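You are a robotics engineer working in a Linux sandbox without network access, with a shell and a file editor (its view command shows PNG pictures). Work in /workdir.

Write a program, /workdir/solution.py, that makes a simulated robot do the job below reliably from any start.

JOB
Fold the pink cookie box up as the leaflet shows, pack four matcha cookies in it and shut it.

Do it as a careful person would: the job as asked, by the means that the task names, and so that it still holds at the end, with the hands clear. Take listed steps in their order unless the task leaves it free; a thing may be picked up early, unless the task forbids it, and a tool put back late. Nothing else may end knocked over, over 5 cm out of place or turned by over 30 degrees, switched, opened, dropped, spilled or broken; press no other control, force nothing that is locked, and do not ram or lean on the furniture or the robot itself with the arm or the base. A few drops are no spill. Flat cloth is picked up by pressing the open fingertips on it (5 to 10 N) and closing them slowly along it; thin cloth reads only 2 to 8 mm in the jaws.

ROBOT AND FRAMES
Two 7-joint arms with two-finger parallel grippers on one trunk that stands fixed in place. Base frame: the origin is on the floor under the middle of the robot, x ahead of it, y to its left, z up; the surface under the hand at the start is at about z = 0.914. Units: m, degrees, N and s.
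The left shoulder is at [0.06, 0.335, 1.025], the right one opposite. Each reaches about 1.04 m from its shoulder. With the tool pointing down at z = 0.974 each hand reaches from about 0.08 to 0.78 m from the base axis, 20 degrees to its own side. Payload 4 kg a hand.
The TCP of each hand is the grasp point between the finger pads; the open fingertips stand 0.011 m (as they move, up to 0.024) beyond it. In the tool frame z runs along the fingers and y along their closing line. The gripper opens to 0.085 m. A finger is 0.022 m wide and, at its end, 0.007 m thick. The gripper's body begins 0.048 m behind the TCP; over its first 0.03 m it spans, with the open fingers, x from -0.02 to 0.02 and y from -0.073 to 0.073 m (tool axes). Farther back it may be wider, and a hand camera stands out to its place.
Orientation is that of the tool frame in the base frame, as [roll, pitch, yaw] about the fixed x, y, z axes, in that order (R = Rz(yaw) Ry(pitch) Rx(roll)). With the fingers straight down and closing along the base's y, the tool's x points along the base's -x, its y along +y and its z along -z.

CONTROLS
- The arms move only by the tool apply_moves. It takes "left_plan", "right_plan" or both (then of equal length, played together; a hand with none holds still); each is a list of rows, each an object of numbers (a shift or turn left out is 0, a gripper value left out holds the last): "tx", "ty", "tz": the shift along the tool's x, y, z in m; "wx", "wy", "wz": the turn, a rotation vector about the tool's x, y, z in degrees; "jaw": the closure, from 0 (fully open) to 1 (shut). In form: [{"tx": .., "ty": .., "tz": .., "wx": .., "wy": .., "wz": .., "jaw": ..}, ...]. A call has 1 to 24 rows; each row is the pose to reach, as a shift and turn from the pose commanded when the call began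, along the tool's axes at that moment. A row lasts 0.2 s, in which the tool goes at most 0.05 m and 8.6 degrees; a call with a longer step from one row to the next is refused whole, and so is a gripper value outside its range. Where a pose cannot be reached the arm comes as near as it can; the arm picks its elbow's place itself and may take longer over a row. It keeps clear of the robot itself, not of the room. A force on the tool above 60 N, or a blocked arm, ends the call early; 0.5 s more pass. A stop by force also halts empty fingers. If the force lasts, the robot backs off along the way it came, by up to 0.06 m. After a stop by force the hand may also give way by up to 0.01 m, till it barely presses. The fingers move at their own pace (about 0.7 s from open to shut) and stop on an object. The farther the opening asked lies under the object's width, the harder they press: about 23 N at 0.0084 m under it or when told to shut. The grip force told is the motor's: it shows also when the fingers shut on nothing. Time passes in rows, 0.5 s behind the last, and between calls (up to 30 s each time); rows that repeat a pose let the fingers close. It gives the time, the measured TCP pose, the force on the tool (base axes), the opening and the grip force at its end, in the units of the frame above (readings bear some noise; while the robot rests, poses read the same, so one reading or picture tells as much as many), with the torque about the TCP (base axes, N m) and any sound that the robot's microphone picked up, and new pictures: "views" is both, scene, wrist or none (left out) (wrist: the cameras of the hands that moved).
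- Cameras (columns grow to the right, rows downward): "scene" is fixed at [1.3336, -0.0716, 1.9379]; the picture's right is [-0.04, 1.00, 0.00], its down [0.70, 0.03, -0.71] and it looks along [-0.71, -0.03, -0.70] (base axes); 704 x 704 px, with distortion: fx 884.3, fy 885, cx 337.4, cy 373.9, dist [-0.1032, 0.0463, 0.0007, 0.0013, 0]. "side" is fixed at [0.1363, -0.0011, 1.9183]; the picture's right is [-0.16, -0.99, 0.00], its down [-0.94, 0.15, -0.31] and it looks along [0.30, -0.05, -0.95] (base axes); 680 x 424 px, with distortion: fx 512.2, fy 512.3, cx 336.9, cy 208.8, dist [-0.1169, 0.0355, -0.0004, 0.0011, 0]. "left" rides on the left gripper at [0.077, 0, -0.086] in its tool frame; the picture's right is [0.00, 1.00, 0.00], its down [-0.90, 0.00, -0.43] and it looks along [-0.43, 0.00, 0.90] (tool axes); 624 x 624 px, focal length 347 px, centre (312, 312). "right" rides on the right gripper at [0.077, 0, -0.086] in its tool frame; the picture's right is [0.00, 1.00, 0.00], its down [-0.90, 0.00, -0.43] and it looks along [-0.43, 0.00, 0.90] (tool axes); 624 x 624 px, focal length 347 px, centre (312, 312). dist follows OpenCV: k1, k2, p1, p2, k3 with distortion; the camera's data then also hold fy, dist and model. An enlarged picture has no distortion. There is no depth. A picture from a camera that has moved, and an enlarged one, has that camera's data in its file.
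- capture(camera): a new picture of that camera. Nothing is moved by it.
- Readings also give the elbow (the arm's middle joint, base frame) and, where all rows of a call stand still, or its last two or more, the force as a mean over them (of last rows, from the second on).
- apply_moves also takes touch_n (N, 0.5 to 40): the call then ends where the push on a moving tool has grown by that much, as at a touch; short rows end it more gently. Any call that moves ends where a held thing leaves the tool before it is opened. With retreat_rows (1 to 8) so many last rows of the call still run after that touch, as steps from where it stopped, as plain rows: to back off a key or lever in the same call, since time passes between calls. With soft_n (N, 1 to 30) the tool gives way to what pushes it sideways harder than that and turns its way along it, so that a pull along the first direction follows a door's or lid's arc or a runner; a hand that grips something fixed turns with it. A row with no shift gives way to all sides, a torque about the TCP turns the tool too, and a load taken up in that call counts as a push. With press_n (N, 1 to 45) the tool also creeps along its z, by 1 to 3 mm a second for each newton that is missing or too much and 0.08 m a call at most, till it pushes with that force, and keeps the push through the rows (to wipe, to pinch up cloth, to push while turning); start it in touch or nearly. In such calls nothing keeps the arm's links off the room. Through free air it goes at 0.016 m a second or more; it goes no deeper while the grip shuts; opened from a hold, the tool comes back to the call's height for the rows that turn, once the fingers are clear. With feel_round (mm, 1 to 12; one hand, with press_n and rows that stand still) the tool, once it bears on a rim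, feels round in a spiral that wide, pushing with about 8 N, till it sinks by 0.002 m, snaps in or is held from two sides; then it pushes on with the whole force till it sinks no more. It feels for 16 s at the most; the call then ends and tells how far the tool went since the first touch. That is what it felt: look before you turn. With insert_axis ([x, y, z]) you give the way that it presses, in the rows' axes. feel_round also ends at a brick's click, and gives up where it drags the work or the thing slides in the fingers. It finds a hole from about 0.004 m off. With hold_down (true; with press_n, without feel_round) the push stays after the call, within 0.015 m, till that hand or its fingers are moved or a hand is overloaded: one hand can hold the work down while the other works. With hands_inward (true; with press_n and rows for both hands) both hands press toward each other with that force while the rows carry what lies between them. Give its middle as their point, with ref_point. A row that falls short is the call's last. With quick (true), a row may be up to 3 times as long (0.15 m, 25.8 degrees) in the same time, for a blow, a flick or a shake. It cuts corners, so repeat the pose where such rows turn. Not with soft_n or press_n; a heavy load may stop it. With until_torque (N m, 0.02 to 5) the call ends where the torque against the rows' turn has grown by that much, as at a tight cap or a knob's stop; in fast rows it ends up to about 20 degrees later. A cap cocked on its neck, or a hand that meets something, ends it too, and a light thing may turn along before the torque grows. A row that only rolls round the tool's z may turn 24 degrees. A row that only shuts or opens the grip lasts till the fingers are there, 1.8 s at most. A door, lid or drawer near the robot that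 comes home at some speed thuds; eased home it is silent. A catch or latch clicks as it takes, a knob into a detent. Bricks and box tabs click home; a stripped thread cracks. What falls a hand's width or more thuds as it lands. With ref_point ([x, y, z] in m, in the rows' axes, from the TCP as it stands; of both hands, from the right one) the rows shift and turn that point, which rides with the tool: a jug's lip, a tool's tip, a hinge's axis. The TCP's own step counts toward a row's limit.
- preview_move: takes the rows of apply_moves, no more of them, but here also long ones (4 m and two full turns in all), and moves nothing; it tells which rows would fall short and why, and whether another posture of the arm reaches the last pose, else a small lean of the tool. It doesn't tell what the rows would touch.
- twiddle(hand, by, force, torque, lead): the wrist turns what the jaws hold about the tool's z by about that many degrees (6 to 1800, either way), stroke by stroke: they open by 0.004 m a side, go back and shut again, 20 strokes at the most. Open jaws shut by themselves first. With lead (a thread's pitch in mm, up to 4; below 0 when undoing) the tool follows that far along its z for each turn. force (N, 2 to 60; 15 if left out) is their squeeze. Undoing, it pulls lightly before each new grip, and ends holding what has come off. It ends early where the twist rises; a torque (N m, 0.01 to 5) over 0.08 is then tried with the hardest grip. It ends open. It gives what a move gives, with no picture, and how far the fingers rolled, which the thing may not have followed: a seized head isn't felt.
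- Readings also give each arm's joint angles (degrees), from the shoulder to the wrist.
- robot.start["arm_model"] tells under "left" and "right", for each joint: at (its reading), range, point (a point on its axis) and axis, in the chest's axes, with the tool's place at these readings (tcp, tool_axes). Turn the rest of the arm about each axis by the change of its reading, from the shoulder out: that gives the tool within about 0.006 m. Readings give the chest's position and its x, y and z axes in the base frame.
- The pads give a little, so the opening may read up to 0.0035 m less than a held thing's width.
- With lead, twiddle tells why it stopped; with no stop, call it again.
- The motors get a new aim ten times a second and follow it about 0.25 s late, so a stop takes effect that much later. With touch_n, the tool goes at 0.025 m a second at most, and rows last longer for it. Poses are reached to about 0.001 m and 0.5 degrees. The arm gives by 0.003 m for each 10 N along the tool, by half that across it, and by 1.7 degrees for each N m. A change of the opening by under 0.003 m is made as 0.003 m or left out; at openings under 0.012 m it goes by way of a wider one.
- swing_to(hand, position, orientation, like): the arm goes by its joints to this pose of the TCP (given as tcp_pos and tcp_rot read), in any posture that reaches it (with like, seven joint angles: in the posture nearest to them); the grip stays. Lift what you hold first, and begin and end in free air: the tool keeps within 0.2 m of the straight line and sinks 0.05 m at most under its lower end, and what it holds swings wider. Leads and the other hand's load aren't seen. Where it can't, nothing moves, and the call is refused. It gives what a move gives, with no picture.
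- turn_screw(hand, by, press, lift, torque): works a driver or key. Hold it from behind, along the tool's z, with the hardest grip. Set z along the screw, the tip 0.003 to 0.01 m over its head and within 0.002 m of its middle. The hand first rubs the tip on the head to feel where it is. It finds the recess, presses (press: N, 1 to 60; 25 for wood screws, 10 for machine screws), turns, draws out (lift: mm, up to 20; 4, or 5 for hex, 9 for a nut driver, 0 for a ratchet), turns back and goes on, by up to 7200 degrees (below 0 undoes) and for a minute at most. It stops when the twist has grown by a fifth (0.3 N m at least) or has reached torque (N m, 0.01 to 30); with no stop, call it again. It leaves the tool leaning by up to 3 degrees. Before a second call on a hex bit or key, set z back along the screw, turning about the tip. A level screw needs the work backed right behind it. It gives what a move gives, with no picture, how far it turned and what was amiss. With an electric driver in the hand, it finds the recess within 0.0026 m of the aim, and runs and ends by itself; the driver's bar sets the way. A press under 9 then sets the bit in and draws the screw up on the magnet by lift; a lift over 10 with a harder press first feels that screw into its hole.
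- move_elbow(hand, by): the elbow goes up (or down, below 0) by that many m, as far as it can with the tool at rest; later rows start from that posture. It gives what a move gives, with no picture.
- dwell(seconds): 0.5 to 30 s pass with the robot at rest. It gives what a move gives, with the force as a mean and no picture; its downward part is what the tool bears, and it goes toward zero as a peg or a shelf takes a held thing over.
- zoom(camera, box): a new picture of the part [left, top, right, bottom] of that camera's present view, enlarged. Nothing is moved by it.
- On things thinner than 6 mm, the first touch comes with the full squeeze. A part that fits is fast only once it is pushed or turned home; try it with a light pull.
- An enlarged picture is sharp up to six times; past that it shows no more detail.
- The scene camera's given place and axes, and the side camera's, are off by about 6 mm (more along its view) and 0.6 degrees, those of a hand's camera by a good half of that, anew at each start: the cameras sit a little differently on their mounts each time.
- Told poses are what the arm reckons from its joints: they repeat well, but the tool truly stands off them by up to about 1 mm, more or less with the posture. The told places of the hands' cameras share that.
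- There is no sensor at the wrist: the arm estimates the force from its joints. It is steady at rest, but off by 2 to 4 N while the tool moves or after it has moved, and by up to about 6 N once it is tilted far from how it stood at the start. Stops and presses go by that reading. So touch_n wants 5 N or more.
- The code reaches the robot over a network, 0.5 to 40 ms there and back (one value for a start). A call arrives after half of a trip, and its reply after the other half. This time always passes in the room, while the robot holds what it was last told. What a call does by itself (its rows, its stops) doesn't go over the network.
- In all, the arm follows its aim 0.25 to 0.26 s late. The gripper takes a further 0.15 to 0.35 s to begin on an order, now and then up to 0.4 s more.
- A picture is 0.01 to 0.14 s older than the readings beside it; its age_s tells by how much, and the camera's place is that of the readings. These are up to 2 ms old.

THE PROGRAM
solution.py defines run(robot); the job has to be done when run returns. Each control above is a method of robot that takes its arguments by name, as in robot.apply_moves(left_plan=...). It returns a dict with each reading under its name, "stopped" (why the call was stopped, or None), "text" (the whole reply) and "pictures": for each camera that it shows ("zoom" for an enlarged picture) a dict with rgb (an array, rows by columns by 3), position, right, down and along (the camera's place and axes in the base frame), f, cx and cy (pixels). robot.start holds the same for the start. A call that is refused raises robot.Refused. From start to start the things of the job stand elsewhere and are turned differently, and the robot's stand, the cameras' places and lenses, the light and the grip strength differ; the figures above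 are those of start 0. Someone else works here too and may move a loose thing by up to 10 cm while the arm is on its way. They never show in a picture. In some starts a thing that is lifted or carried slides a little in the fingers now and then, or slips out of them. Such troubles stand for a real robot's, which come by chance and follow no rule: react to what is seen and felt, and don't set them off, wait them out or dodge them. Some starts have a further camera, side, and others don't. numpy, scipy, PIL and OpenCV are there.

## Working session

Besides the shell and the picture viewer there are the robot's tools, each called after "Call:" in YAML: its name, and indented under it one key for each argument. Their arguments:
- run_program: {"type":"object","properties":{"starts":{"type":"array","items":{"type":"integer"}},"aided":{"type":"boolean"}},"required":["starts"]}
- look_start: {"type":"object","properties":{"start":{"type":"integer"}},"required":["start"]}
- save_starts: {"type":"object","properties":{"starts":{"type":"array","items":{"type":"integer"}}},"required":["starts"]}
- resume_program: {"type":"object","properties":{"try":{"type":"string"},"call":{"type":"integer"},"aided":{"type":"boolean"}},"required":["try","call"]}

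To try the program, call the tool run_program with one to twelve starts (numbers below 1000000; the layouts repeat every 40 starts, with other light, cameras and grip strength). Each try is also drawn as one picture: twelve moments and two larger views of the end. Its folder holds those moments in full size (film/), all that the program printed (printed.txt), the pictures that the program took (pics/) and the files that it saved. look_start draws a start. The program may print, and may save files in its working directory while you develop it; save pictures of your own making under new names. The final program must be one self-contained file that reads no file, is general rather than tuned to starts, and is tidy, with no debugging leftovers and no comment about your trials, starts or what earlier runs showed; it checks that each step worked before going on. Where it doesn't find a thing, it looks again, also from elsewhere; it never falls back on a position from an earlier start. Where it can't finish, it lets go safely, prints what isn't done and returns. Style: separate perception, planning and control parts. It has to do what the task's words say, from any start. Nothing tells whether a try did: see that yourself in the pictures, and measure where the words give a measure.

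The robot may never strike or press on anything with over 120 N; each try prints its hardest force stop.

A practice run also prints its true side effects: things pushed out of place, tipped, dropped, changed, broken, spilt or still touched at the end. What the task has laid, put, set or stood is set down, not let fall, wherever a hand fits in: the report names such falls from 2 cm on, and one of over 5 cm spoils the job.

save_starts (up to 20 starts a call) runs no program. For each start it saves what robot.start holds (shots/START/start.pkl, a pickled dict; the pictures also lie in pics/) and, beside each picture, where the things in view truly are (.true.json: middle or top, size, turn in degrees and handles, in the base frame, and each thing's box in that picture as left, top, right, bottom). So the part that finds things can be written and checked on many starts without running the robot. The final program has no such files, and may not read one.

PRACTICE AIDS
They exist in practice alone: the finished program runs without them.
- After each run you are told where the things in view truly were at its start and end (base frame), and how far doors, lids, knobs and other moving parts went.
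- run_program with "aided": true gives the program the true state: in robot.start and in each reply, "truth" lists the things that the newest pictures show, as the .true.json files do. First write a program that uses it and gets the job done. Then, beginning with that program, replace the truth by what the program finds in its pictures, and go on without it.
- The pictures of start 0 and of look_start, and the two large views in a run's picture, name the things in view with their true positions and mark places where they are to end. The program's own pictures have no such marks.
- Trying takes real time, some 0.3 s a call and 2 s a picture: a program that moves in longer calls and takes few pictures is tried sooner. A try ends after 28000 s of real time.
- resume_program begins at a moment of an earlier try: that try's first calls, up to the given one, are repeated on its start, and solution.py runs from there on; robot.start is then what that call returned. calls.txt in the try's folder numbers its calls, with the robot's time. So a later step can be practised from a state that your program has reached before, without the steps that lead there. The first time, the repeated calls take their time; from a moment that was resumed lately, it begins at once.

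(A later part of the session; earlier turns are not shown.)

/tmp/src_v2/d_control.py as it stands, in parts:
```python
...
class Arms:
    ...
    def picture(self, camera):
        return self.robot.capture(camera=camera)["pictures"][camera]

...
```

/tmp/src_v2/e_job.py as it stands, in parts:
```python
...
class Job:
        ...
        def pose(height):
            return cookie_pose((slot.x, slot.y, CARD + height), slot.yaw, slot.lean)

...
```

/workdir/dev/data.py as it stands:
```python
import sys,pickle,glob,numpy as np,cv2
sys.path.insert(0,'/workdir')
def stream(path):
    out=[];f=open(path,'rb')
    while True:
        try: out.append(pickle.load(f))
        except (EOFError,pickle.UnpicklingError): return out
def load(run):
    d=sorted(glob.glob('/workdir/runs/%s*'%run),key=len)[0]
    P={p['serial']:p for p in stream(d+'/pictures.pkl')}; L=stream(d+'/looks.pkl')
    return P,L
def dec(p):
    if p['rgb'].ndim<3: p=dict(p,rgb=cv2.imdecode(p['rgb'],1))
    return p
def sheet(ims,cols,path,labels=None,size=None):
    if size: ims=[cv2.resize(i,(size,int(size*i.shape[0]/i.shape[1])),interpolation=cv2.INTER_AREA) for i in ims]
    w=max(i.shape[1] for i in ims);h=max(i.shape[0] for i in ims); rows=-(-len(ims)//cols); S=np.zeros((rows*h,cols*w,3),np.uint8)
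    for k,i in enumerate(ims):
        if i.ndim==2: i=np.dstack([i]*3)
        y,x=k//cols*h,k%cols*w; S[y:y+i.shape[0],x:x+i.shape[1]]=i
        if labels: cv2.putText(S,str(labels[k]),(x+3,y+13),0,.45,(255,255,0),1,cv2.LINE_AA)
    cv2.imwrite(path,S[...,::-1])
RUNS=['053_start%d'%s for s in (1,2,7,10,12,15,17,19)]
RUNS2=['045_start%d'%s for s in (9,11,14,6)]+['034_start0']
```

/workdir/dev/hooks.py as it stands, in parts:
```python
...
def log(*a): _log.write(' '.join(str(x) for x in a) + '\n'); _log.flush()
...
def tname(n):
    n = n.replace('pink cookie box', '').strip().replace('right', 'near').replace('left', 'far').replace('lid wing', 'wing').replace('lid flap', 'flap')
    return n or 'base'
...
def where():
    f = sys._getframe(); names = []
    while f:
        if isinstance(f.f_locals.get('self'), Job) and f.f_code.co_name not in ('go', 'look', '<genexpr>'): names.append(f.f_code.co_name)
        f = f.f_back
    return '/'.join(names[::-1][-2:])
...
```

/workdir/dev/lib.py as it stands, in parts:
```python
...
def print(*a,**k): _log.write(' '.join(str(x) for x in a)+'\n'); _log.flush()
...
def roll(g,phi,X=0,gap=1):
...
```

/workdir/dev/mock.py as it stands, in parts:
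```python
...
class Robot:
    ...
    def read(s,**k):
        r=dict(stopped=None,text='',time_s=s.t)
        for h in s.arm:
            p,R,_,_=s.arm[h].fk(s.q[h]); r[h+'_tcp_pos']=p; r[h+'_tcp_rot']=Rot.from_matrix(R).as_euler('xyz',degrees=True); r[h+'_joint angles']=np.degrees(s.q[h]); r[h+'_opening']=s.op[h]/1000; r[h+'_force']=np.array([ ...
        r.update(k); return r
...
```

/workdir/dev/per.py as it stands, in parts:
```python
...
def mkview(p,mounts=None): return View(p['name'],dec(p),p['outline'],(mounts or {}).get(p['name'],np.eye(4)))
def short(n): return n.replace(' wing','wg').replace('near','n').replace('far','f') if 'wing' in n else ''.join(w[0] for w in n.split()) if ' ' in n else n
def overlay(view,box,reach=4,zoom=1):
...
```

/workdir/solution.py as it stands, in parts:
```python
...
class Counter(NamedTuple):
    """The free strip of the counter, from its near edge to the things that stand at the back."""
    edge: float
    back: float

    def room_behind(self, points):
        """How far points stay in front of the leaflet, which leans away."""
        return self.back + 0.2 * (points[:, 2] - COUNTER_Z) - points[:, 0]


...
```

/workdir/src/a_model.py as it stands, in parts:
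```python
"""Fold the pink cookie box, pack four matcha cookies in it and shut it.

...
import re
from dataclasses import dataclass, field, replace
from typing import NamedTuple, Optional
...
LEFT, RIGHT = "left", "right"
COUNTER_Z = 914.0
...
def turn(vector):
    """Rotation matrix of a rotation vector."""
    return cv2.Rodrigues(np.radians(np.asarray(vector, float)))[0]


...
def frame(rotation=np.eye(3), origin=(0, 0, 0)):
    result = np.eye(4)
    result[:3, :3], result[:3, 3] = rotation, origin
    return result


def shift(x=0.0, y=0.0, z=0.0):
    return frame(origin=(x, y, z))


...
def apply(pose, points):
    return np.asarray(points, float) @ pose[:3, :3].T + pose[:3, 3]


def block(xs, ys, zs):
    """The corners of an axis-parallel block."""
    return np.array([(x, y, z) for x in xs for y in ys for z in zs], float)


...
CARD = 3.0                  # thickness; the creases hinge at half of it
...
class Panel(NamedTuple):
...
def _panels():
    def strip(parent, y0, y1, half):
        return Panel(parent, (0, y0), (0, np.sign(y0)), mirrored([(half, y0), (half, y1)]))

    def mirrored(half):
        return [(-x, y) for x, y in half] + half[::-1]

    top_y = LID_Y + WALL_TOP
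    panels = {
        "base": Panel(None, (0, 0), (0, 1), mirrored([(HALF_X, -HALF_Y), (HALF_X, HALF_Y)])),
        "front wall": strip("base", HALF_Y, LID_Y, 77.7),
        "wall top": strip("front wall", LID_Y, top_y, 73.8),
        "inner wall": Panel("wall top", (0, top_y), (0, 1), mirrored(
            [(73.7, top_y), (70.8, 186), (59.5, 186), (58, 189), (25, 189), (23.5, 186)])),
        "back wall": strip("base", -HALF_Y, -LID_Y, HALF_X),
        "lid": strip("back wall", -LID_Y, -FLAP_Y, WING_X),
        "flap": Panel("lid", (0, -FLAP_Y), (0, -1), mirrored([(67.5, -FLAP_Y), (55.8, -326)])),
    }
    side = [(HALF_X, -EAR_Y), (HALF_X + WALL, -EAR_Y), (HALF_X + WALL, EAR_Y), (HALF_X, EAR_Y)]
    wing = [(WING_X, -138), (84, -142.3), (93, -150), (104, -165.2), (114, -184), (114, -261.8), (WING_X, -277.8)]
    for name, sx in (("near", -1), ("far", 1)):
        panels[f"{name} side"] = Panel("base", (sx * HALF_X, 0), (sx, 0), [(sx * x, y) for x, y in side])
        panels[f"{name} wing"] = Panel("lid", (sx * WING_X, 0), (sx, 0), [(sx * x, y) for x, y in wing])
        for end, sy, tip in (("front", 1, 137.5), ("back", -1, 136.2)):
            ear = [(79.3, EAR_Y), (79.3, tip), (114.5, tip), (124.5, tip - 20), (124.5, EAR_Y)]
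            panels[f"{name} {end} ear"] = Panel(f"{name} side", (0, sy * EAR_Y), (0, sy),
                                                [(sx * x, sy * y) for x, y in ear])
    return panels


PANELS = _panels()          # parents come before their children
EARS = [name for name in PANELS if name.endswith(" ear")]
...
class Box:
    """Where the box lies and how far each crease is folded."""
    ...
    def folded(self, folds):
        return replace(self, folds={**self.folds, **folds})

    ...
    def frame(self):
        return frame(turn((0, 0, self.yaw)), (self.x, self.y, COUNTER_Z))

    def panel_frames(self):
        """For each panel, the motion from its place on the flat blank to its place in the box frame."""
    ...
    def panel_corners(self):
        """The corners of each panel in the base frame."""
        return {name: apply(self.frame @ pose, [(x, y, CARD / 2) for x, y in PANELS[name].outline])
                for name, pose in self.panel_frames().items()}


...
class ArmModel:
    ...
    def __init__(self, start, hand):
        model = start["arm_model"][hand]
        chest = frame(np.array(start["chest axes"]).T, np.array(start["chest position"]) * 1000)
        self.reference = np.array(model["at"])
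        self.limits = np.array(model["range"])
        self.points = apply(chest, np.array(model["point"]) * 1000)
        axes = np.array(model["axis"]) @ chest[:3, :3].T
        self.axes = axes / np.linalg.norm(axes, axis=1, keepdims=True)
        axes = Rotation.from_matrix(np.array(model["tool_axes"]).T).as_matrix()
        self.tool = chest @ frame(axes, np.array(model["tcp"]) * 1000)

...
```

View /tmp/a.png

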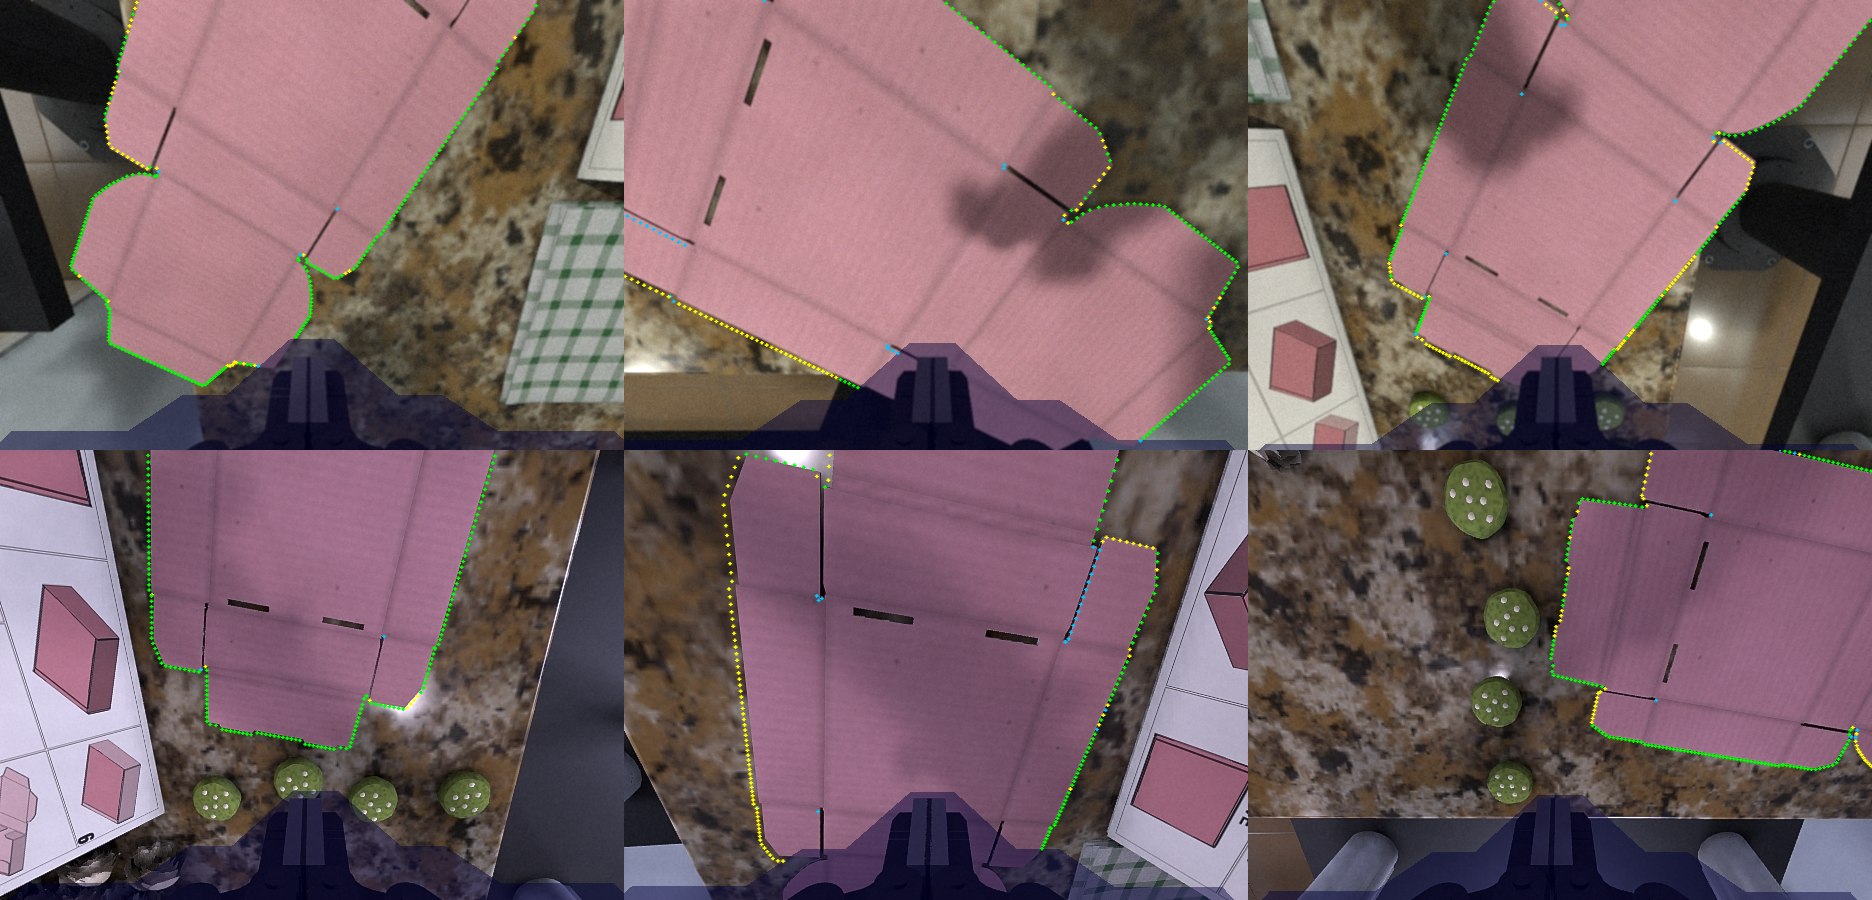

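```bash
cd /workdir && cat > src/b_perception.py <<'E'

# ======================================================================================
# Perception
# ======================================================================================

NEAREST = 20.0              # what lies nearer to a camera isn't drawn


class View:
    """A picture, where its camera was, and which of its pixels the arms leave free."""

    def __init__(self, camera, picture, arm_parts, mount):
        self.camera = camera
        self.focal = np.array([picture["f"], picture.get("fy", picture["f"])])
        self.centre = np.array([picture["cx"], picture["cy"]]) - 0.5
        axes = Rotation.from_matrix(np.array([picture["right"], picture["down"], picture["along"]]).T)
        self.pose = frame(axes.as_matrix(), np.array(picture["position"]) * 1000) @ mount
        self.rgb = np.asarray(picture["rgb"], np.float32)
        if picture.get("dist") is not None:
            lens = np.vstack([np.c_[np.diag(self.focal), self.centre], (0, 0, 1)])
            self.rgb = cv2.undistort(self.rgb, lens, np.array(picture["dist"]))
        # Ratios of colours stay the same in the shade, and magenta does under warm or cold light, too.
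        red, green, blue = cv2.split(np.log(cv2.GaussianBlur(self.rgb, (0, 0), 0.7) + 8))
        self.pink = np.clip((red + blue - 2 * green - 0.07) / 0.24, 0, 1)
        self.matcha = np.float32((green - red > 0.03) & (green - blue > 0.3) & (red > blue))
        free = np.ones(self.pink.shape, np.uint8)
        for part in arm_parts:
            if np.any(ConvexHull(part).equations @ self.pose[:, 3] > 0):
                self._hide(free, part)
        self.free = cv2.erode(free, np.ones((7, 7), np.uint8))
        self.coarse = cv2.resize((self.pink - 0.5) * self.free, None, fx=1 / 8, fy=1 / 8, interpolation=cv2.INTER_AREA)

    @property
    def on_hand(self):
        return self.camera in (LEFT, RIGHT)

    def moved(self, motion):
        other = copy(self)
        other.pose = self.pose @ motion
        return other

    def project(self, points):
        """Pixels and depths of points in the base frame."""
        local = (points - self.pose[:3, 3]) @ self.pose[:3, :3]
        return local[..., :2] / np.maximum(local[..., 2:], NEAREST) * self.focal + self.centre, local[..., 2]

    def rays(self, pixels):
        return (pixels - self.centre) / self.focal @ self.pose[:3, :2].T + self.pose[:3, 2]

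    def _hide(self, mask, corners):
        """Clear the pixels that a convex body covers."""
        depth = self.project(corners)[1] - NEAREST
        ahead, behind = depth > 0, depth <= 0
        if ahead.any():
            share = (depth[ahead, None] / (depth[ahead, None] - depth[behind]))[..., None]
            cuts = corners[ahead, None] * (1 - share) + corners[behind] * share
            pixels = self.project(np.vstack([corners[ahead], cuts.reshape(-1, 3)]))[0]
            cv2.fillConvexPoly(mask, cv2.convexHull(np.int32(pixels)), 0)


def sample(image, pixels):
    """The image's values at a 2-D array of pixels; 0 outside it."""
    if not pixels.size:
        return np.zeros(pixels.shape[:2])
    return cv2.remap(image, np.float32(pixels), None, cv2.INTER_LINEAR)


# ---- The box's contour

MAP_CORNER = np.array([-150.0, -340.0])


def _panel_map():
    """The number of the panel at each half mm of the flat blank, or -1."""
    numbers = np.full((1100, 600), -1, np.int16)
    for number, panel in enumerate(PANELS.values()):
        cv2.fillPoly(numbers, [np.int32((panel.outline - MAP_CORNER) * 32 - 8)], number, shift=4)
    return numbers


PANEL_MAP = _panel_map()


def panel_at(points):
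    cells = np.int32(np.clip((points - MAP_CORNER) * 2, 0, np.array(PANEL_MAP.shape[::-1]) - 1))
    return PANEL_MAP[cells[..., 1], cells[..., 0]]


def _rims():
    """Points every 4 mm round each panel: its number, the point, the rim's way, and if it is a cut."""
    rims = []
    for number, panel in enumerate(PANELS.values()):
        corners = np.array(panel.outline, float)
        sense = np.sign(cv2.contourArea(np.float32(corners), oriented=True))
        for start, end in zip(corners, np.roll(corners, -1, axis=0)):
            length = np.linalg.norm(end - start)
            along = (end - start) / length * sense
            for share in (np.arange(length // 4) + 0.5) / max(1, length // 4):
                point = start + share * (end - start)
                rims.append((number, (*point, CARD / 2), (*along, 0), panel_at(point + (along[1], -along[0])) < 0))
    return map(np.array, zip(*rims))


RIM_PANEL, RIM_POINT, RIM_ALONG, RIM_CUT = _rims()
CLEAR = 0.4                 # the least drop in pinkness that makes an edge


def panel_poses(box):
    return box.frame @ np.array(list(box.panel_frames().values()))


def rim_points(poses, rims=slice(None)):
    poses = poses[RIM_PANEL[rims]]
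    return np.einsum("nij,nj->ni", poses[:, :3, :3], RIM_POINT[rims]) + poses[:, :3, 3]


def first_panel(poses, eye, rays, farthest=np.inf):
    """The number of the panel that each ray meets first, or -1."""
    eyes = np.einsum("kji,kj->ki", poses[:, :3, :3], eye - poses[:, :3, 3])[:, None]
    rays = rays @ poses[:, :3, :3]
    reach = (CARD / 2 - eyes[..., 2]) / (rays[..., 2] + 1e-9)
    met = panel_at(eyes[..., :2] + reach[..., None] * rays[..., :2]) == np.arange(len(poses))[:, None]
    met &= (reach > 0) & (reach < farthest)
    return np.where(met.any(axis=0), np.where(met, reach, np.inf).argmin(axis=0), -1)


class Contour(NamedTuple):
    """Places where a view should show the pink end: against the room, or at a pale cut edge."""
    rims: np.ndarray        # which of the rim points they are
    pixels: np.ndarray
    normals: np.ndarray     # in the picture, away from the pink
    scale: np.ndarray       # pixels a mm


def contour(poses, view):
    points = rim_points(poses)
    pixels, depth = view.project(points)
    rims = np.flatnonzero((depth > NEAREST) & (sample(view.free, pixels[None])[0] > 0))
    points, pixels, scale = points[rims], pixels[rims], view.focal[0] / depth[rims]
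    axes, eye = poses[RIM_PANEL[rims], :3, :3], view.pose[:3, 3]
    facing = np.sign((axes[:, :, 2] * (eye - points)).sum(axis=1, keepdims=True))
    along = view.project(points + np.einsum("nij,nj->ni", axes, RIM_ALONG[rims]))[0] - pixels
    length = np.linalg.norm(along, axis=1) + 1e-9
    normals = along[:, ::-1] * (-1, 1) * facing / length[:, None]
    to_face = ((view.project(points + axes[:, :, 2] * facing * CARD / 2)[0] - pixels) * normals).sum(axis=1)
    inner, outer = (first_panel(poses, eye, view.rays(pixels + normals * probe[:, None]))
                    for probe in (-1 - scale / 2, 3.5 + scale / 2))
    shown = (inner == RIM_PANEL[rims]) & (length > 0.3 * scale) & ((outer < 0) | RIM_CUT[rims] & (to_face < -1))
    pixels = pixels + normals * np.where(RIM_CUT[rims], to_face, scale * CARD / 2)[:, None]
    return Contour(rims[shown], pixels[shown], normals[shown], scale[shown])


def find_edges(view, line, reach):
    """For each contour point: how many pixels farther out the pink ends, and how clearly."""
    offsets = np.arange(-reach - 1.5, reach + 1.6, 0.5)
    pixels = line.pixels[:, None] + line.normals[:, None] * offsets[:, None]
    pink, free = sample(view.pink, pixels), sample(view.free, pixels)
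    drop, middles = (pink[:, :-6] - pink[:, 6:]) * free[:, :-6] * free[:, 6:], offsets[3:-3]
    best = np.argmax(drop * (1 - 0.4 * np.abs(middles) / reach), axis=1)
    near = np.maximum(drop, 0) ** 2 * (np.abs(middles - middles[best, None]) <= 2) + 1e-9
    return near @ middles / near.sum(axis=1), drop[np.arange(len(best)), best]


def agreement(box, views, reach):
    """How many contour points have an edge within `reach` pixels, less most of those that have none."""
    poses, total = panel_poses(box), 0.0
    for view in views:
        offsets, clearness = find_edges(view, contour(poses, view), reach)
        total += np.sum(np.clip(clearness / CLEAR - 0.5, 0, 1) * (1 - 0.4 * (offsets / reach) ** 2) - 0.4)
    return total


# ---- Finding the box

def overlap(corners, views):
    """How much more pink than other pixels the panels with these corners cover."""
    total = 0.0
    for view in views:
        mask = np.zeros(view.coarse.shape, np.uint8)
        for outline in np.int32(view.project(corners)[0] * 2 - 7):
            cv2.fillPoly(mask, [outline], 1, shift=4)
        total += view.coarse[mask > 0].sum()
    return total


def search_place(box, views, reach):
    """The place within `reach` where the box covers the most pink, sought on ever finer grids."""
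    outlines = replace(box, x=0, y=0, yaw=0).panel_corners().values()
    most = max(map(len, outlines))
    corners = np.array([np.pad(outline, ((0, most - len(outline)), (0, 0)), "edge") for outline in outlines])
    corners -= (0, 0, COUNTER_Z)
    best, step = [box], reach / 3
    while step > 1.5:
        grid = np.arange(-3, 4) if best[0] is box else np.arange(-1, 2)
        places = [place.moved(x, y, yaw / 4) for place in best for x, y, yaw in block(*[grid * step] * 3)]
        best = sorted(places, key=lambda place: -overlap(apply(place.frame, corners), views))[:4]
        step *= 0.65
    return best[0]


def search_fold(box, views, panel, expected, reach):
    """The box with the panel at the angle that suits the views best; a tie goes to the expected one."""
    length = np.ptp(np.array(PANELS[panel].outline) @ PANELS[panel].outward)
    step = 1.5 if panel == "back wall" else min(4.0, 200 / length)
    angles = np.arange(-24 if panel in EARS else 0, 125, step)
    scores = [agreement(box.folded({panel: angle}), views, reach) - 8 * np.tanh(((angle - expected) / 20) ** 2)
              for angle in angles]
    return box.folded({panel: angles[np.argmax(scores)]})


class Fit(NamedTuple):
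    box: Box
    views: list             # with their cameras where they suit the box
    mounts: dict            # the correction of each camera's place on its mount
    doubt: dict             # how far "x", "y", "yaw" and each fold may still be off
    matched: np.ndarray     # for each view, how many contour points lie on an edge,
    expected: np.ndarray    # of how many

    def share(self, views=slice(None)):
        return self.matched[views].sum() / (self.expected[views].sum() + 1)


def fit(box, views, spreads, reaches, mount_spreads=None):
    """Move the box, its folds and the cameras till the contour lies on the edges in the views.

    `spreads` tells how far "x", "y", "yaw" and the folds may be off, and `reaches` how many
    pixels away edges are sought in each round.
    """
    mount_spreads = mount_spreads or {}
    slack = [np.full(3, (0.8 if mount_spreads else 0.4) if view.on_hand else 1.5) for view in views]
    parts = [list(spreads.values()), *slack, *mount_spreads.values()]
    sigmas = np.concatenate(parts)

    def state(change):
        values, *shifts = np.split(change * sigmas, np.cumsum([len(part) for part in parts])[:-1])
        values = dict(zip(spreads, values))
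        moved = box.moved(values.pop("x"), values.pop("y"), values.pop("yaw"))
        mounts = {camera: frame(turn(v[3:]), v[:3]) for camera, v in zip(mount_spreads, shifts[len(views):])}
        return (moved.folded({name: box[name] + value for name, value in values.items()}),
                [view.moved(mounts.get(view.camera, np.eye(4)) @ shift(*v)) for view, v in zip(views, shifts)], mounts)

    def across(change, lines):
        moved, seen, _ = state(change)
        poses = panel_poses(moved)
        return np.concatenate([(view.project(rim_points(poses, line.rims))[0] * line.normals).sum(axis=1)
                               for view, line in zip(seen, lines)])

    change, unit = np.zeros(len(sigmas)), np.eye(len(sigmas))
    for reach in reaches:
        moved, seen, _ = state(change)
        lines = [contour(panel_poses(moved), view) for view in seen]
        offsets, clearness = map(np.concatenate, zip(*map(find_edges, seen, lines, [reach] * len(seen))))
        noise = 0.6 + 0.5 * np.concatenate([line.scale for line in lines])
        slopes = (np.array([across(change + step, lines) for step in unit / 100]) - across(change, lines)) * 100
        step = np.zeros(len(change))
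        for width in np.geomspace(reach, reach / 4, 8):
            misfit = (step @ slopes - offsets) / np.maximum(width, noise)
            weights = np.clip(clearness / CLEAR - 0.6, 0, 1) / (2 * noise * (1 + misfit ** 2)) ** 2
            knowledge = slopes * weights @ slopes.T + unit
            step = np.linalg.solve(knowledge, slopes * weights @ offsets - change)
        change = change + step
    on_edge = (clearness > CLEAR) & (np.abs(step @ slopes - offsets) < 1.7 * noise)
    expected = np.array([len(line.rims) for line in lines])
    matched = np.array([part.sum() for part in np.split(on_edge, np.cumsum(expected)[:-1])])
    doubt = dict(zip(spreads, np.sqrt(np.diag(np.linalg.inv(knowledge))) * sigmas))
    return Fit(*state(change), doubt, matched, expected)


def follow_box(box, views, changed):
    """Fit a box that lies about as given, but for the folds that have just been changed."""
    expected = box
    for reach, reaches in ((6, (14, 8, 4)), (3, (6, 3, 3))):
        for panel in changed:
            box = search_fold(box, views, panel, expected[panel], reach)
        spreads = {"x": 4, "y": 4, "yaw": 1.5}
        spreads.update({panel: 8 if panel in changed else 4 for panel in PANELS if box[panel] or panel in changed})
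        result = fit(replace(expected, folds=box.folds) if reach == 6 else box, views, spreads, reaches)
        box = result.box
    return result


class Counter(NamedTuple):
    """The free strip of the counter, from its near edge to the things that stand at the back."""
    edge: float
    back: float

    def room_behind(self, points):
        """How far points stay in front of the leaflet, which leans away."""
        return self.back + 0.2 * (points[:, 2] - COUNTER_Z) - points[:, 0]
E
sed -i 's/^from dataclasses import/from copy import copy\nfrom dataclasses import/' src/a_model.py
cat > dev/track_test.py <<'E'
exec(open('/workdir/dev/per.py').read())
HAND=np.array([3,3,3,.35,.35,.35]); FIX=np.array([6,6,10,.6,.6,.6])
def calib(P,L,start=None):
    l=[l for l in L if l['kind']=='calibrate'][-1]; views=[mkview(P[s]) for s in l['serials']]; tb=Box(**l['result'])
    r=fit(start or tb.moved(4,-4,1),views,dict(x=20,y=20,yaw=5),(24,16,10,6,4,3,3),{v.camera:HAND if v.on_hand else FIX for v in views})
    return r,views,tb
if __name__=='__main__':
  for run in RUNS+RUNS2:
    P,L=load(run); t=time.time()
    l=[l for l in L if l['kind']=='find'][-1]; tb=Box(**l['result']); views=[mkview(P[s]) for s in l['serials']]
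    b=search_place(Box(530,-120,0),views,210); t1=time.time(); r0=fit(b,views,dict(x=10,y=10,yaw=3),(14,8,4),{v.camera:HAND if v.on_hand else FIX for v in views})
    print(run,'find %.1fs'%(t1-t),'%.1f %.1f %.1f'%(b.x-tb.x,b.y-tb.y,b.yaw-tb.yaw),'%.1f %.1f %.1f'%(r0.box.x-tb.x,r0.box.y-tb.y,r0.box.yaw-tb.yaw),r0.matched,r0.expected)
    t=time.time(); r,views,tb=calib(P,L,r0.box)
    print('   %.1fs'%(time.time()-t),'err %.2f %.2f %.2f'%(r.box.x-tb.x,r.box.y-tb.y,r.box.yaw-tb.yaw),np.round(r.matched/(r.expected+1),2),np.round(list(r.doubt.values()),2))
E
python3 dev/track_test.py
```

```text
053_start1 find 0.3s 2.5 -6.1 -0.5 -0.9 -1.1 -0.0 [352  90   0 349] [368  95   0 362]
   0.5s err -0.14 0.56 0.04 [0.95 0.84 0.94 0.98 0.89 0.95 0.96 0.96] [0.37 0.38 0.15]
053_start2 find 0.3s 1.9 0.9 0.0 -1.8 -0.4 -0.2 [355  85   0 335] [367  88   0 348]
   0.5s err 0.85 -0.10 -0.18 [0.94 0.92 0.96 0.98 0.89 0.96 0.96 0.97] [0.37 0.38 0.16]
053_start7 find 0.3s 4.9 4.1 0.2 4.5 0.5 -0.2 [356 176   0 353] [365 182   0 361]
   0.5s err 0.18 1.61 0.25 [0.96 0.93 0.95 0.97 0.98 0.87 0.98 0.97] [0.37 0.38 0.15]
053_start10 find 0.3s -0.6 -1.1 -0.6 -3.9 -0.7 0.4 [344 148   0 323] [372 156   0 334]
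   0.5s err -0.02 0.73 0.16 [0.95 0.89 0.91 0.98 0.93 0.93 0.93 0.97] [0.38 0.38 0.16]
053_start12 find 0.3s 6.6 1.4 -0.3 0.5 1.1 0.2 [  0 163   0 265] [  0 174   0 278]
   0.5s err -0.38 0.30 -0.02 [0.95 0.94 0.93 0.98 0.97 0.95 0.   0.97] [0.37 0.39 0.17]
053_start15 find 0.3s 10.4 -4.8 -0.3 2.6 2.1 -0.2 [359 117   0 297] [367 122   0 302]
   0.5s err 0.75 0.78 -0.29 [0.98 0.86 0.96 0.98 0.88 0.98 0.97 0.98] [0.37 0.39 0.15]
053_start17 find 0.3s 3.1 1.3 -0.8 -0.1 -0.6 -0.2 [360 133   0 300] [370 141   0 309]
   0.5s err 0.28 -0.21 -0.36 [0.98 0.96 0.95 0.98 0.92 0.98 0.96 0.98] [0.37 0.38 0.16]
053_start19 find 0.3s 4.7 -1.9 -0.3 2.1 -2.3 0.3 [358 206   0 241] [366 213   0 247]
   0.5s err -0.19 -0.32 -0.17 [0.98 0.93 0.95 0.98 0.86 0.94 0.98 0.96] [0.37 0.39 0.16]
045_start9 find 0.3s 8.7 8.4 -2.1 2.5 4.5 -0.0 [361 226   0 217] [373 235   0 230]
   0.5s err -0.07 1.28 -0.31 [0.95 0.92 0.95 0.97 0.87 0.91 0.96 0.95] [0.37 0.38 0.16]
045_start11 find 0.3s 2.2 1.7 -0.4 -0.4 -1.2 0.1 [356 117   0  12] [368 120   0  13]
   0.5s err 0.13 0.46 0.23 [0.96 0.94 0.94 0.98 0.95 0.97 0.97 0.79] [0.37 0.38 0.16]
045_start14 find 0.3s 6.9 0.4 -0.6 1.1 1.9 -0.1 [324  58   0 328] [365  61   0 362]
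   0.5s err 0.49 -0.01 -0.15 [0.85 0.96 0.95 0.98 0.89 0.98 0.89 0.91] [0.37 0.38 0.15]
045_start6 find 0.3s -3.2 -9.4 -0.2 -0.7 -2.2 -0.0 [355 208   0 218] [369 219   0 225]
   0.5s err 0.49 0.50 0.08 [0.95 0.84 0.96 0.97 0.9  0.9  0.96 0.97] [0.37 0.38 0.16]
034_start0 find 0.3s 1.7 -1.7 -0.8 -2.2 1.2 -0.4 [356 129   0 318] [366 136   0 334]
   0.5s err 0.26 0.36 -0.48 [0.93 0.89 0.89 0.91 0.89 0.91 0.96 0.97] [0.37 0.38 0.16]
```

```bash
cd /workdir && cat > dev/seq.py <<'E'
__name__='x'; exec(open('/workdir/dev/track_test.py').read())
import pickle
def tfolds(P,l):
    def tname(n): return n.replace('pink cookie box', '').strip().replace('right', 'near').replace('left', 'far').replace('lid wing', 'wing').replace('lid flap', 'flap')
    return {tname(t['name']):t['now'] for s in l['serials'] for t in P[s]['truth'] if 'pink' in t['name'] and 'now' in t}
def sequence(run,only_hand=False,verbose=True):
    P,L=load(run); r,_,tb=calib(P,L); M=r.mounts; box=replace(r.box,folds={}); last=tb; out=[]
    for l in L:
        if l['kind']!='track': continue
        pr=Box(**l['prior']); tb=Box(**l['result'])
        box=box.moved(pr.x-last.x,pr.y-last.y,pr.yaw-last.yaw).folded({n:v for n,v in pr.folds.items() if abs(v-last[n])>1e-6 or n in l['extra']}); box=replace(box,tipped=pr.tipped); last=tb
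        views=[mkview(P[s],M) for s in (l['serials'][:1] if only_hand else l['serials'][:2])]
        changed=[n for n in l['extra'] if n not in('wall top','inner wall')]
        t=time.time(); prior=box; f=follow_box(box,views,changed); box=f.box; t=time.time()-t
        T=tfolds(P,l)
        out.append(dict(run=run,l=l,f=f._replace(views=None),tb=tb,T=T,t=t,prior=prior,M=M,changed=changed))
        if verbose: print(line(out[-1]))
    return out
def line(o):
    f,tb,l,T=o['f'],o['tb'],o['l'],o['T']; b=f.box
    return '%3d %-26s %4.1f %4.1f %4.1f | %s %s d %.1f %.1f %.1f | %s'%(l['serials'][0],l['where'][-26:],b.x-tb.x,b.y-tb.y,b.yaw-tb.yaw,f.matched,f.expected,f.doubt['x'],f.doubt['y'],f.doubt['yaw'],
      ' '.join('%s%s=%.0f/%s~%.0f'%('*'*(n in o['changed']),short(n),b[n],'%.0f'%T[n] if n in T else '?',f.doubt.get(n,0)) for n in PANELS if n in o['changed'] or n in T and abs(T[n]-b[n])>3.5))
if sys.argv[1:] and sys.argv[1]!='all': sequence(sys.argv[1],len(sys.argv)>2)
elif sys.argv[1:]:
    pickle.dump([{**o,'f':o['f']._asdict()|{'box':vars(o['f'].box)},'tb':vars(o['tb']),'prior':vars(o['prior']),'line':line(o)} for run in RUNS+RUNS2 for o in sequence(run,len(sys.argv)>2,False)],open('/tmp/seq%s.pkl'%''.join(sys.argv[2:]),'wb'))
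E
time python3 dev/seq.py 053_start7
```

```text
 13 hold/approach              -0.3  1.3  0.3 | [257] [295] d 0.4 0.5 0.1 | 
 14 fold_by_edge/approach       0.3  1.6  0.2 | [140] [146] d 0.5 0.6 0.1 | 
 15 fold_sides/fold_by_edge     0.8  1.6  0.1 | [134 315] [144 328] d 0.4 0.6 0.1 | *ns=21/22~1
 17 fold_sides/fold_by_edge     0.7  1.2 -0.1 | [150 343] [157 352] d 0.5 0.8 0.1 | *ns=87/87~0 *nfe=-14/-13~1 *nbe=-13/-13~1
 19 pinch/approach              0.6  0.4 -0.0 | [112] [124] d 0.6 1.2 0.2 | 
 20 fold_sides/put_in_place     0.1  1.3 -0.0 | [117] [130] d 0.5 1.1 0.2 | 
 21 hold/approach              -0.2  1.6  0.1 | [302] [312] d 0.4 0.5 0.1 | 
 22 fold_by_edge/approach       3.0  0.8  0.1 | [136] [168] d 0.5 0.6 0.1 | 
 23 fold_sides/fold_by_edge     2.8  0.1  0.3 | [125 216] [163 225] d 0.6 0.6 0.1 | *fs=27/26~1
 25 fold_sides/fold_by_edge     2.4 -0.1  0.2 | [169 250] [173 261] d 0.5 0.7 0.1 | *fs=88/87~1 *ffe=-13/-14~1 *fbe=-13/-14~1
 27 fold_ear/approach           3.0  1.6 -0.0 | [173] [178] d 0.6 0.6 0.1 | 
 28 fold_ears/fold_ear          1.9  1.4 -0.0 | [170 291] [179 316] d 0.5 0.6 0.1 | *fbe=89/91~1
 30 fold_ear/approach           1.3  1.3 -0.0 | [122] [127] d 0.8 0.7 0.2 | 
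 31 fold_ears/fold_ear          1.7  1.0  0.2 | [185 301] [190 329] d 0.5 0.5 0.1 | *nbe=91/91~1
 33 hold/approach               2.5  1.7  0.2 | [118] [133] d 0.5 0.7 0.1 | 
 34 fold_ear/approach           1.3  1.1  0.1 | [125] [128] d 0.6 0.7 0.2 | 
 35 fold_ears/fold_ear          1.2  1.1 -0.0 | [132 252] [134 264] d 0.5 0.5 0.1 | *ffe=87/86~1
 37 fold_ear/approach          -0.3  2.0  0.2 | [104] [107] d 0.8 0.5 0.3 | 
 38 fold_ears/fold_ear         -0.3  1.5  0.3 | [164 238] [167 250] d 0.5 0.5 0.1 | *nfe=89/88~1
 40 level_ears/approach        -0.2  2.0  0.3 | [161] [168] d 0.6 0.5 0.2 | 
 41 fold_front_wall/level_ears -0.2  2.1  0.2 | [155 236] [157 239] d 0.5 0.4 0.1 | *ns=88/88~1 *fs=88/88~1
 43 fold_by_edge/approach       1.1  3.3  0.5 | [67] [69] d 1.2 0.6 0.4 | 
 44 ld_front_wall/fold_by_edge  1.9  2.4 -0.0 | [  0 191] [  0 203] d 1.6 1.9 0.2 | *fw=43/38~1 wt=0/8~0
 46 roll_front_wall/approach    0.4  0.9 -0.1 | [166] [184] d 0.7 0.8 0.2 | fw=42/38~0 wt=0/8~0
 47 fold_front_wall            -3.3  1.5  0.1 | [ 81 187] [ 85 197] d 0.5 1.5 0.1 | *fw=90/90~2 ffe=84/90~2
 49 pinch/approach              5.0  1.9 -0.1 | [117] [121] d 0.5 1.0 0.2 | wt=81/93~4 iw=98/87~4 fs=95/90~1 ffe=84/90~1
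 50 old_back_wall/put_in_place  5.3  1.7 -0.0 | [113] [120] d 0.5 1.0 0.2 | wt=81/93~4 iw=98/87~4 fs=96/90~1 ffe=83/90~1
 51 hold/approach              -0.9  0.3  0.7 | [223] [258] d 0.5 0.7 0.1 | wt=75/93~4 ns=93/90~1 fbe=86/90~2
 52 fold_back_wall/approach    -3.5  0.5  0.7 | [170] [231] d 0.5 0.6 0.2 | wt=75/93~4 iw=98/87~4 ffe=86/90~1
 53 fold_back_wall              0.6  1.2 -0.1 | [173 168] [242 177] d 0.5 0.6 0.1 | fw=85/89~3 wt=75/92~4 iw=98/87~4 *bw=40/39~0
 55 hold/approach              -0.5  0.3  0.2 | [188] [217] d 0.7 0.6 0.2 | fw=85/89~4 wt=75/92~4 iw=98/87~4
 56 fold_by_edge/approach       0.7 -0.9  0.2 | [111] [111] d 1.2 0.5 0.3 | wt=75/92~4
 57 lap_and_wings/fold_by_edge -0.1 -0.9  0.3 | [112 227] [112 247] d 0.9 0.6 0.2 | wt=74/92~4 *flap=28/26~1
 59 lap_and_wings/fold_by_edge  0.3 -0.7  0.3 | [101 225] [101 245] d 0.9 0.6 0.2 | wt=74/92~4 *flap=62/61~1
 61 fold_by_edge/approach       1.2 -0.2 -0.0 | [106] [111] d 1.0 0.7 0.2 | wt=74/92~4
 62 lap_and_wings/fold_by_edge  0.3  0.1  0.3 | [106 224] [110 242] d 0.8 0.6 0.2 | wt=74/92~4 *nwg=25/22~3
 64 lap_and_wings/fold_by_edge  1.2  1.1  0.3 | [120 222] [133 241] d 0.8 1.1 0.2 | wt=73/92~4 *nwg=97/98~1
 66 fold_by_edge/approach       1.7 -0.6  0.3 | [129] [136] d 0.8 0.7 0.2 | wt=73/92~4
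 67 lap_and_wings/fold_by_edge  1.6 -0.4  0.3 | [132 222] [139 240] d 0.7 0.7 0.2 | wt=73/92~4 *fwg=27/27~1
 69 lap_and_wings/fold_by_edge  0.8 -0.0  0.3 | [141 217] [145 236] d 0.6 0.9 0.2 | wt=73/92~4 *fwg=96/97~1 fbe=86/89~4
 71 lower_tray/approach         1.6 -0.4  0.1 | [145] [150] d 0.8 0.8 0.3 | fw=82/89~4 wt=73/92~4 iw=98/87~4
 72 lower_tray                  2.2  0.4 -0.1 | [213 236] [250 244] d 0.6 0.5 0.2 | wt=71/92~4 *bw=42/40~1
 77 pack_cookies/place_cookie  -0.0  0.4  0.2 | [108] [115] d 0.8 0.8 0.3 | wt=71/92~4 iw=98/87~4 nfe=83/90~4 ffe=85/90~4
 81 pack_cookies/place_cookie  -0.4  1.6  0.1 | [88] [116] d 0.9 1.0 0.3 | wt=71/92~4 iw=98/87~4 nfe=83/90~4 ffe=85/90~4
 88 pack_cookies/place_cookie  -0.4  3.8  0.2 | [77] [84] d 2.2 1.6 0.3 | wt=71/92~4 iw=98/87~4 nfe=84/90~2 ffe=84/90~2
 92 pack_cookies/place_cookie  -0.4  0.9  0.1 | [93] [101] d 1.0 0.8 0.3 | wt=71/92~4 iw=98/87~4 nfe=84/90~4 ffe=84/90~4
 95 stop_box/approach          -0.7  0.1  0.0 | [280] [292] d 0.8 0.9 0.2 | fw=84/89~1 wt=71/92~4 iw=98/87~4 nfe=85/90~2 ffe=85/90~2
 96 bend_lid/approach           1.2  0.6  0.1 | [80] [82] d 1.7 1.6 0.4 | fw=84/89~4 wt=71/92~4 iw=98/87~4 nfe=85/90~4 ffe=85/90~4
 97 shut_lid/take_over_lid     -3.2  0.7 -0.0 | [107 130] [157 139] d 0.5 1.0 0.2 | wt=71/92~4 *bw=90/89~1 *lid=72/71~1
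 99 shut_lid/tuck_lid          -4.0  1.1  0.3 | [136 117] [156 131] d 0.5 0.9 0.2 | wt=71/92~4 *bw=88/87~1 *lid=89/87~1 *flap=88/91~8 ns=94/90~1
101 shut_lid                   -4.4  1.8 -0.0 | [123 131] [139 138] d 0.5 0.9 0.2 | wt=71/92~4 iw=98/87~4 *bw=88/88~1 *lid=92/94~1 nfe=83/90~1 ffe=82/90~1
real	0m17.263s
user	0m16.945s
sys	0m0.272s
```

```bash
cd /workdir && cat > /tmp/t2.py <<'E'
sys_argv=__import__('sys').argv; args=sys_argv[1:]; del sys_argv[1:]
exec(open('/workdir/dev/seq.py').read())
def wire(view,box,crop,zoom,names=None):
    im=overlay(view,box,4,zoom)
    for n,F in box.panel_frames().items():
        if names and not any(k in n for k in names): continue
        for z,col in ((0,(255,255,255)),(CARD,(255,60,60))):
            px,d=view.project(apply(box.frame@F,[(x,y,z) for x,y in PANELS[n].outline]))
            if d.min()>20: cv2.polylines(im,[np.int32(((px+.5)*zoom-.5)*16)],True,col,1,cv2.LINE_AA,4)
    x,y,w,h=[int(c*zoom) for c in crop]; return im[y:y+h,x:x+w]
if args:
    P,L=load(args[0]); M=calib(P,L)[0].mounts; ims=[]
    for a in args[1:]:
        s,x,y=map(int,a.split(',')); l=[l for l in L if s in l['serials']][0]; b=Box(**l['result']).moved(0,1.2,.2)
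        v=mkview(P[s],M); ims.append(wire(v,b,(x,y,220,150),3,['side'])); 
        ims.append(cv2.resize(np.clip(v.rgb[y:y+150,x:x+220]*1.3,0,255).astype(np.uint8),None,fx=3,fy=3,interpolation=cv2.INTER_CUBIC))
    sheet(ims[0::2]+ims[1::2],len(ims)//2,'/tmp/a.png',args[1:]*2)
E
python3 /tmp/t2.py 053_start7 47,280,100 99,230,100 49,200,100; cp /tmp/a.png /tmp/b.png; python3 - <<'E'
import sys; sys.argv=['x']
exec(open('/workdir/dev/seq.py').read())
P,L=load('053_start7'); M=calib(P,L)[0].mounts; ims=[];S=(22,49,52,53,99,101)
for s in S:
    l=[l for l in L if s in l['serials']][0]; ims.append(overlay(mkview(P[s],M),Box(**l['result']).moved(0,1.2,.2))[:470])
sheet(ims,3,'/tmp/a.png',S)
E
```

```text
(no output)
```

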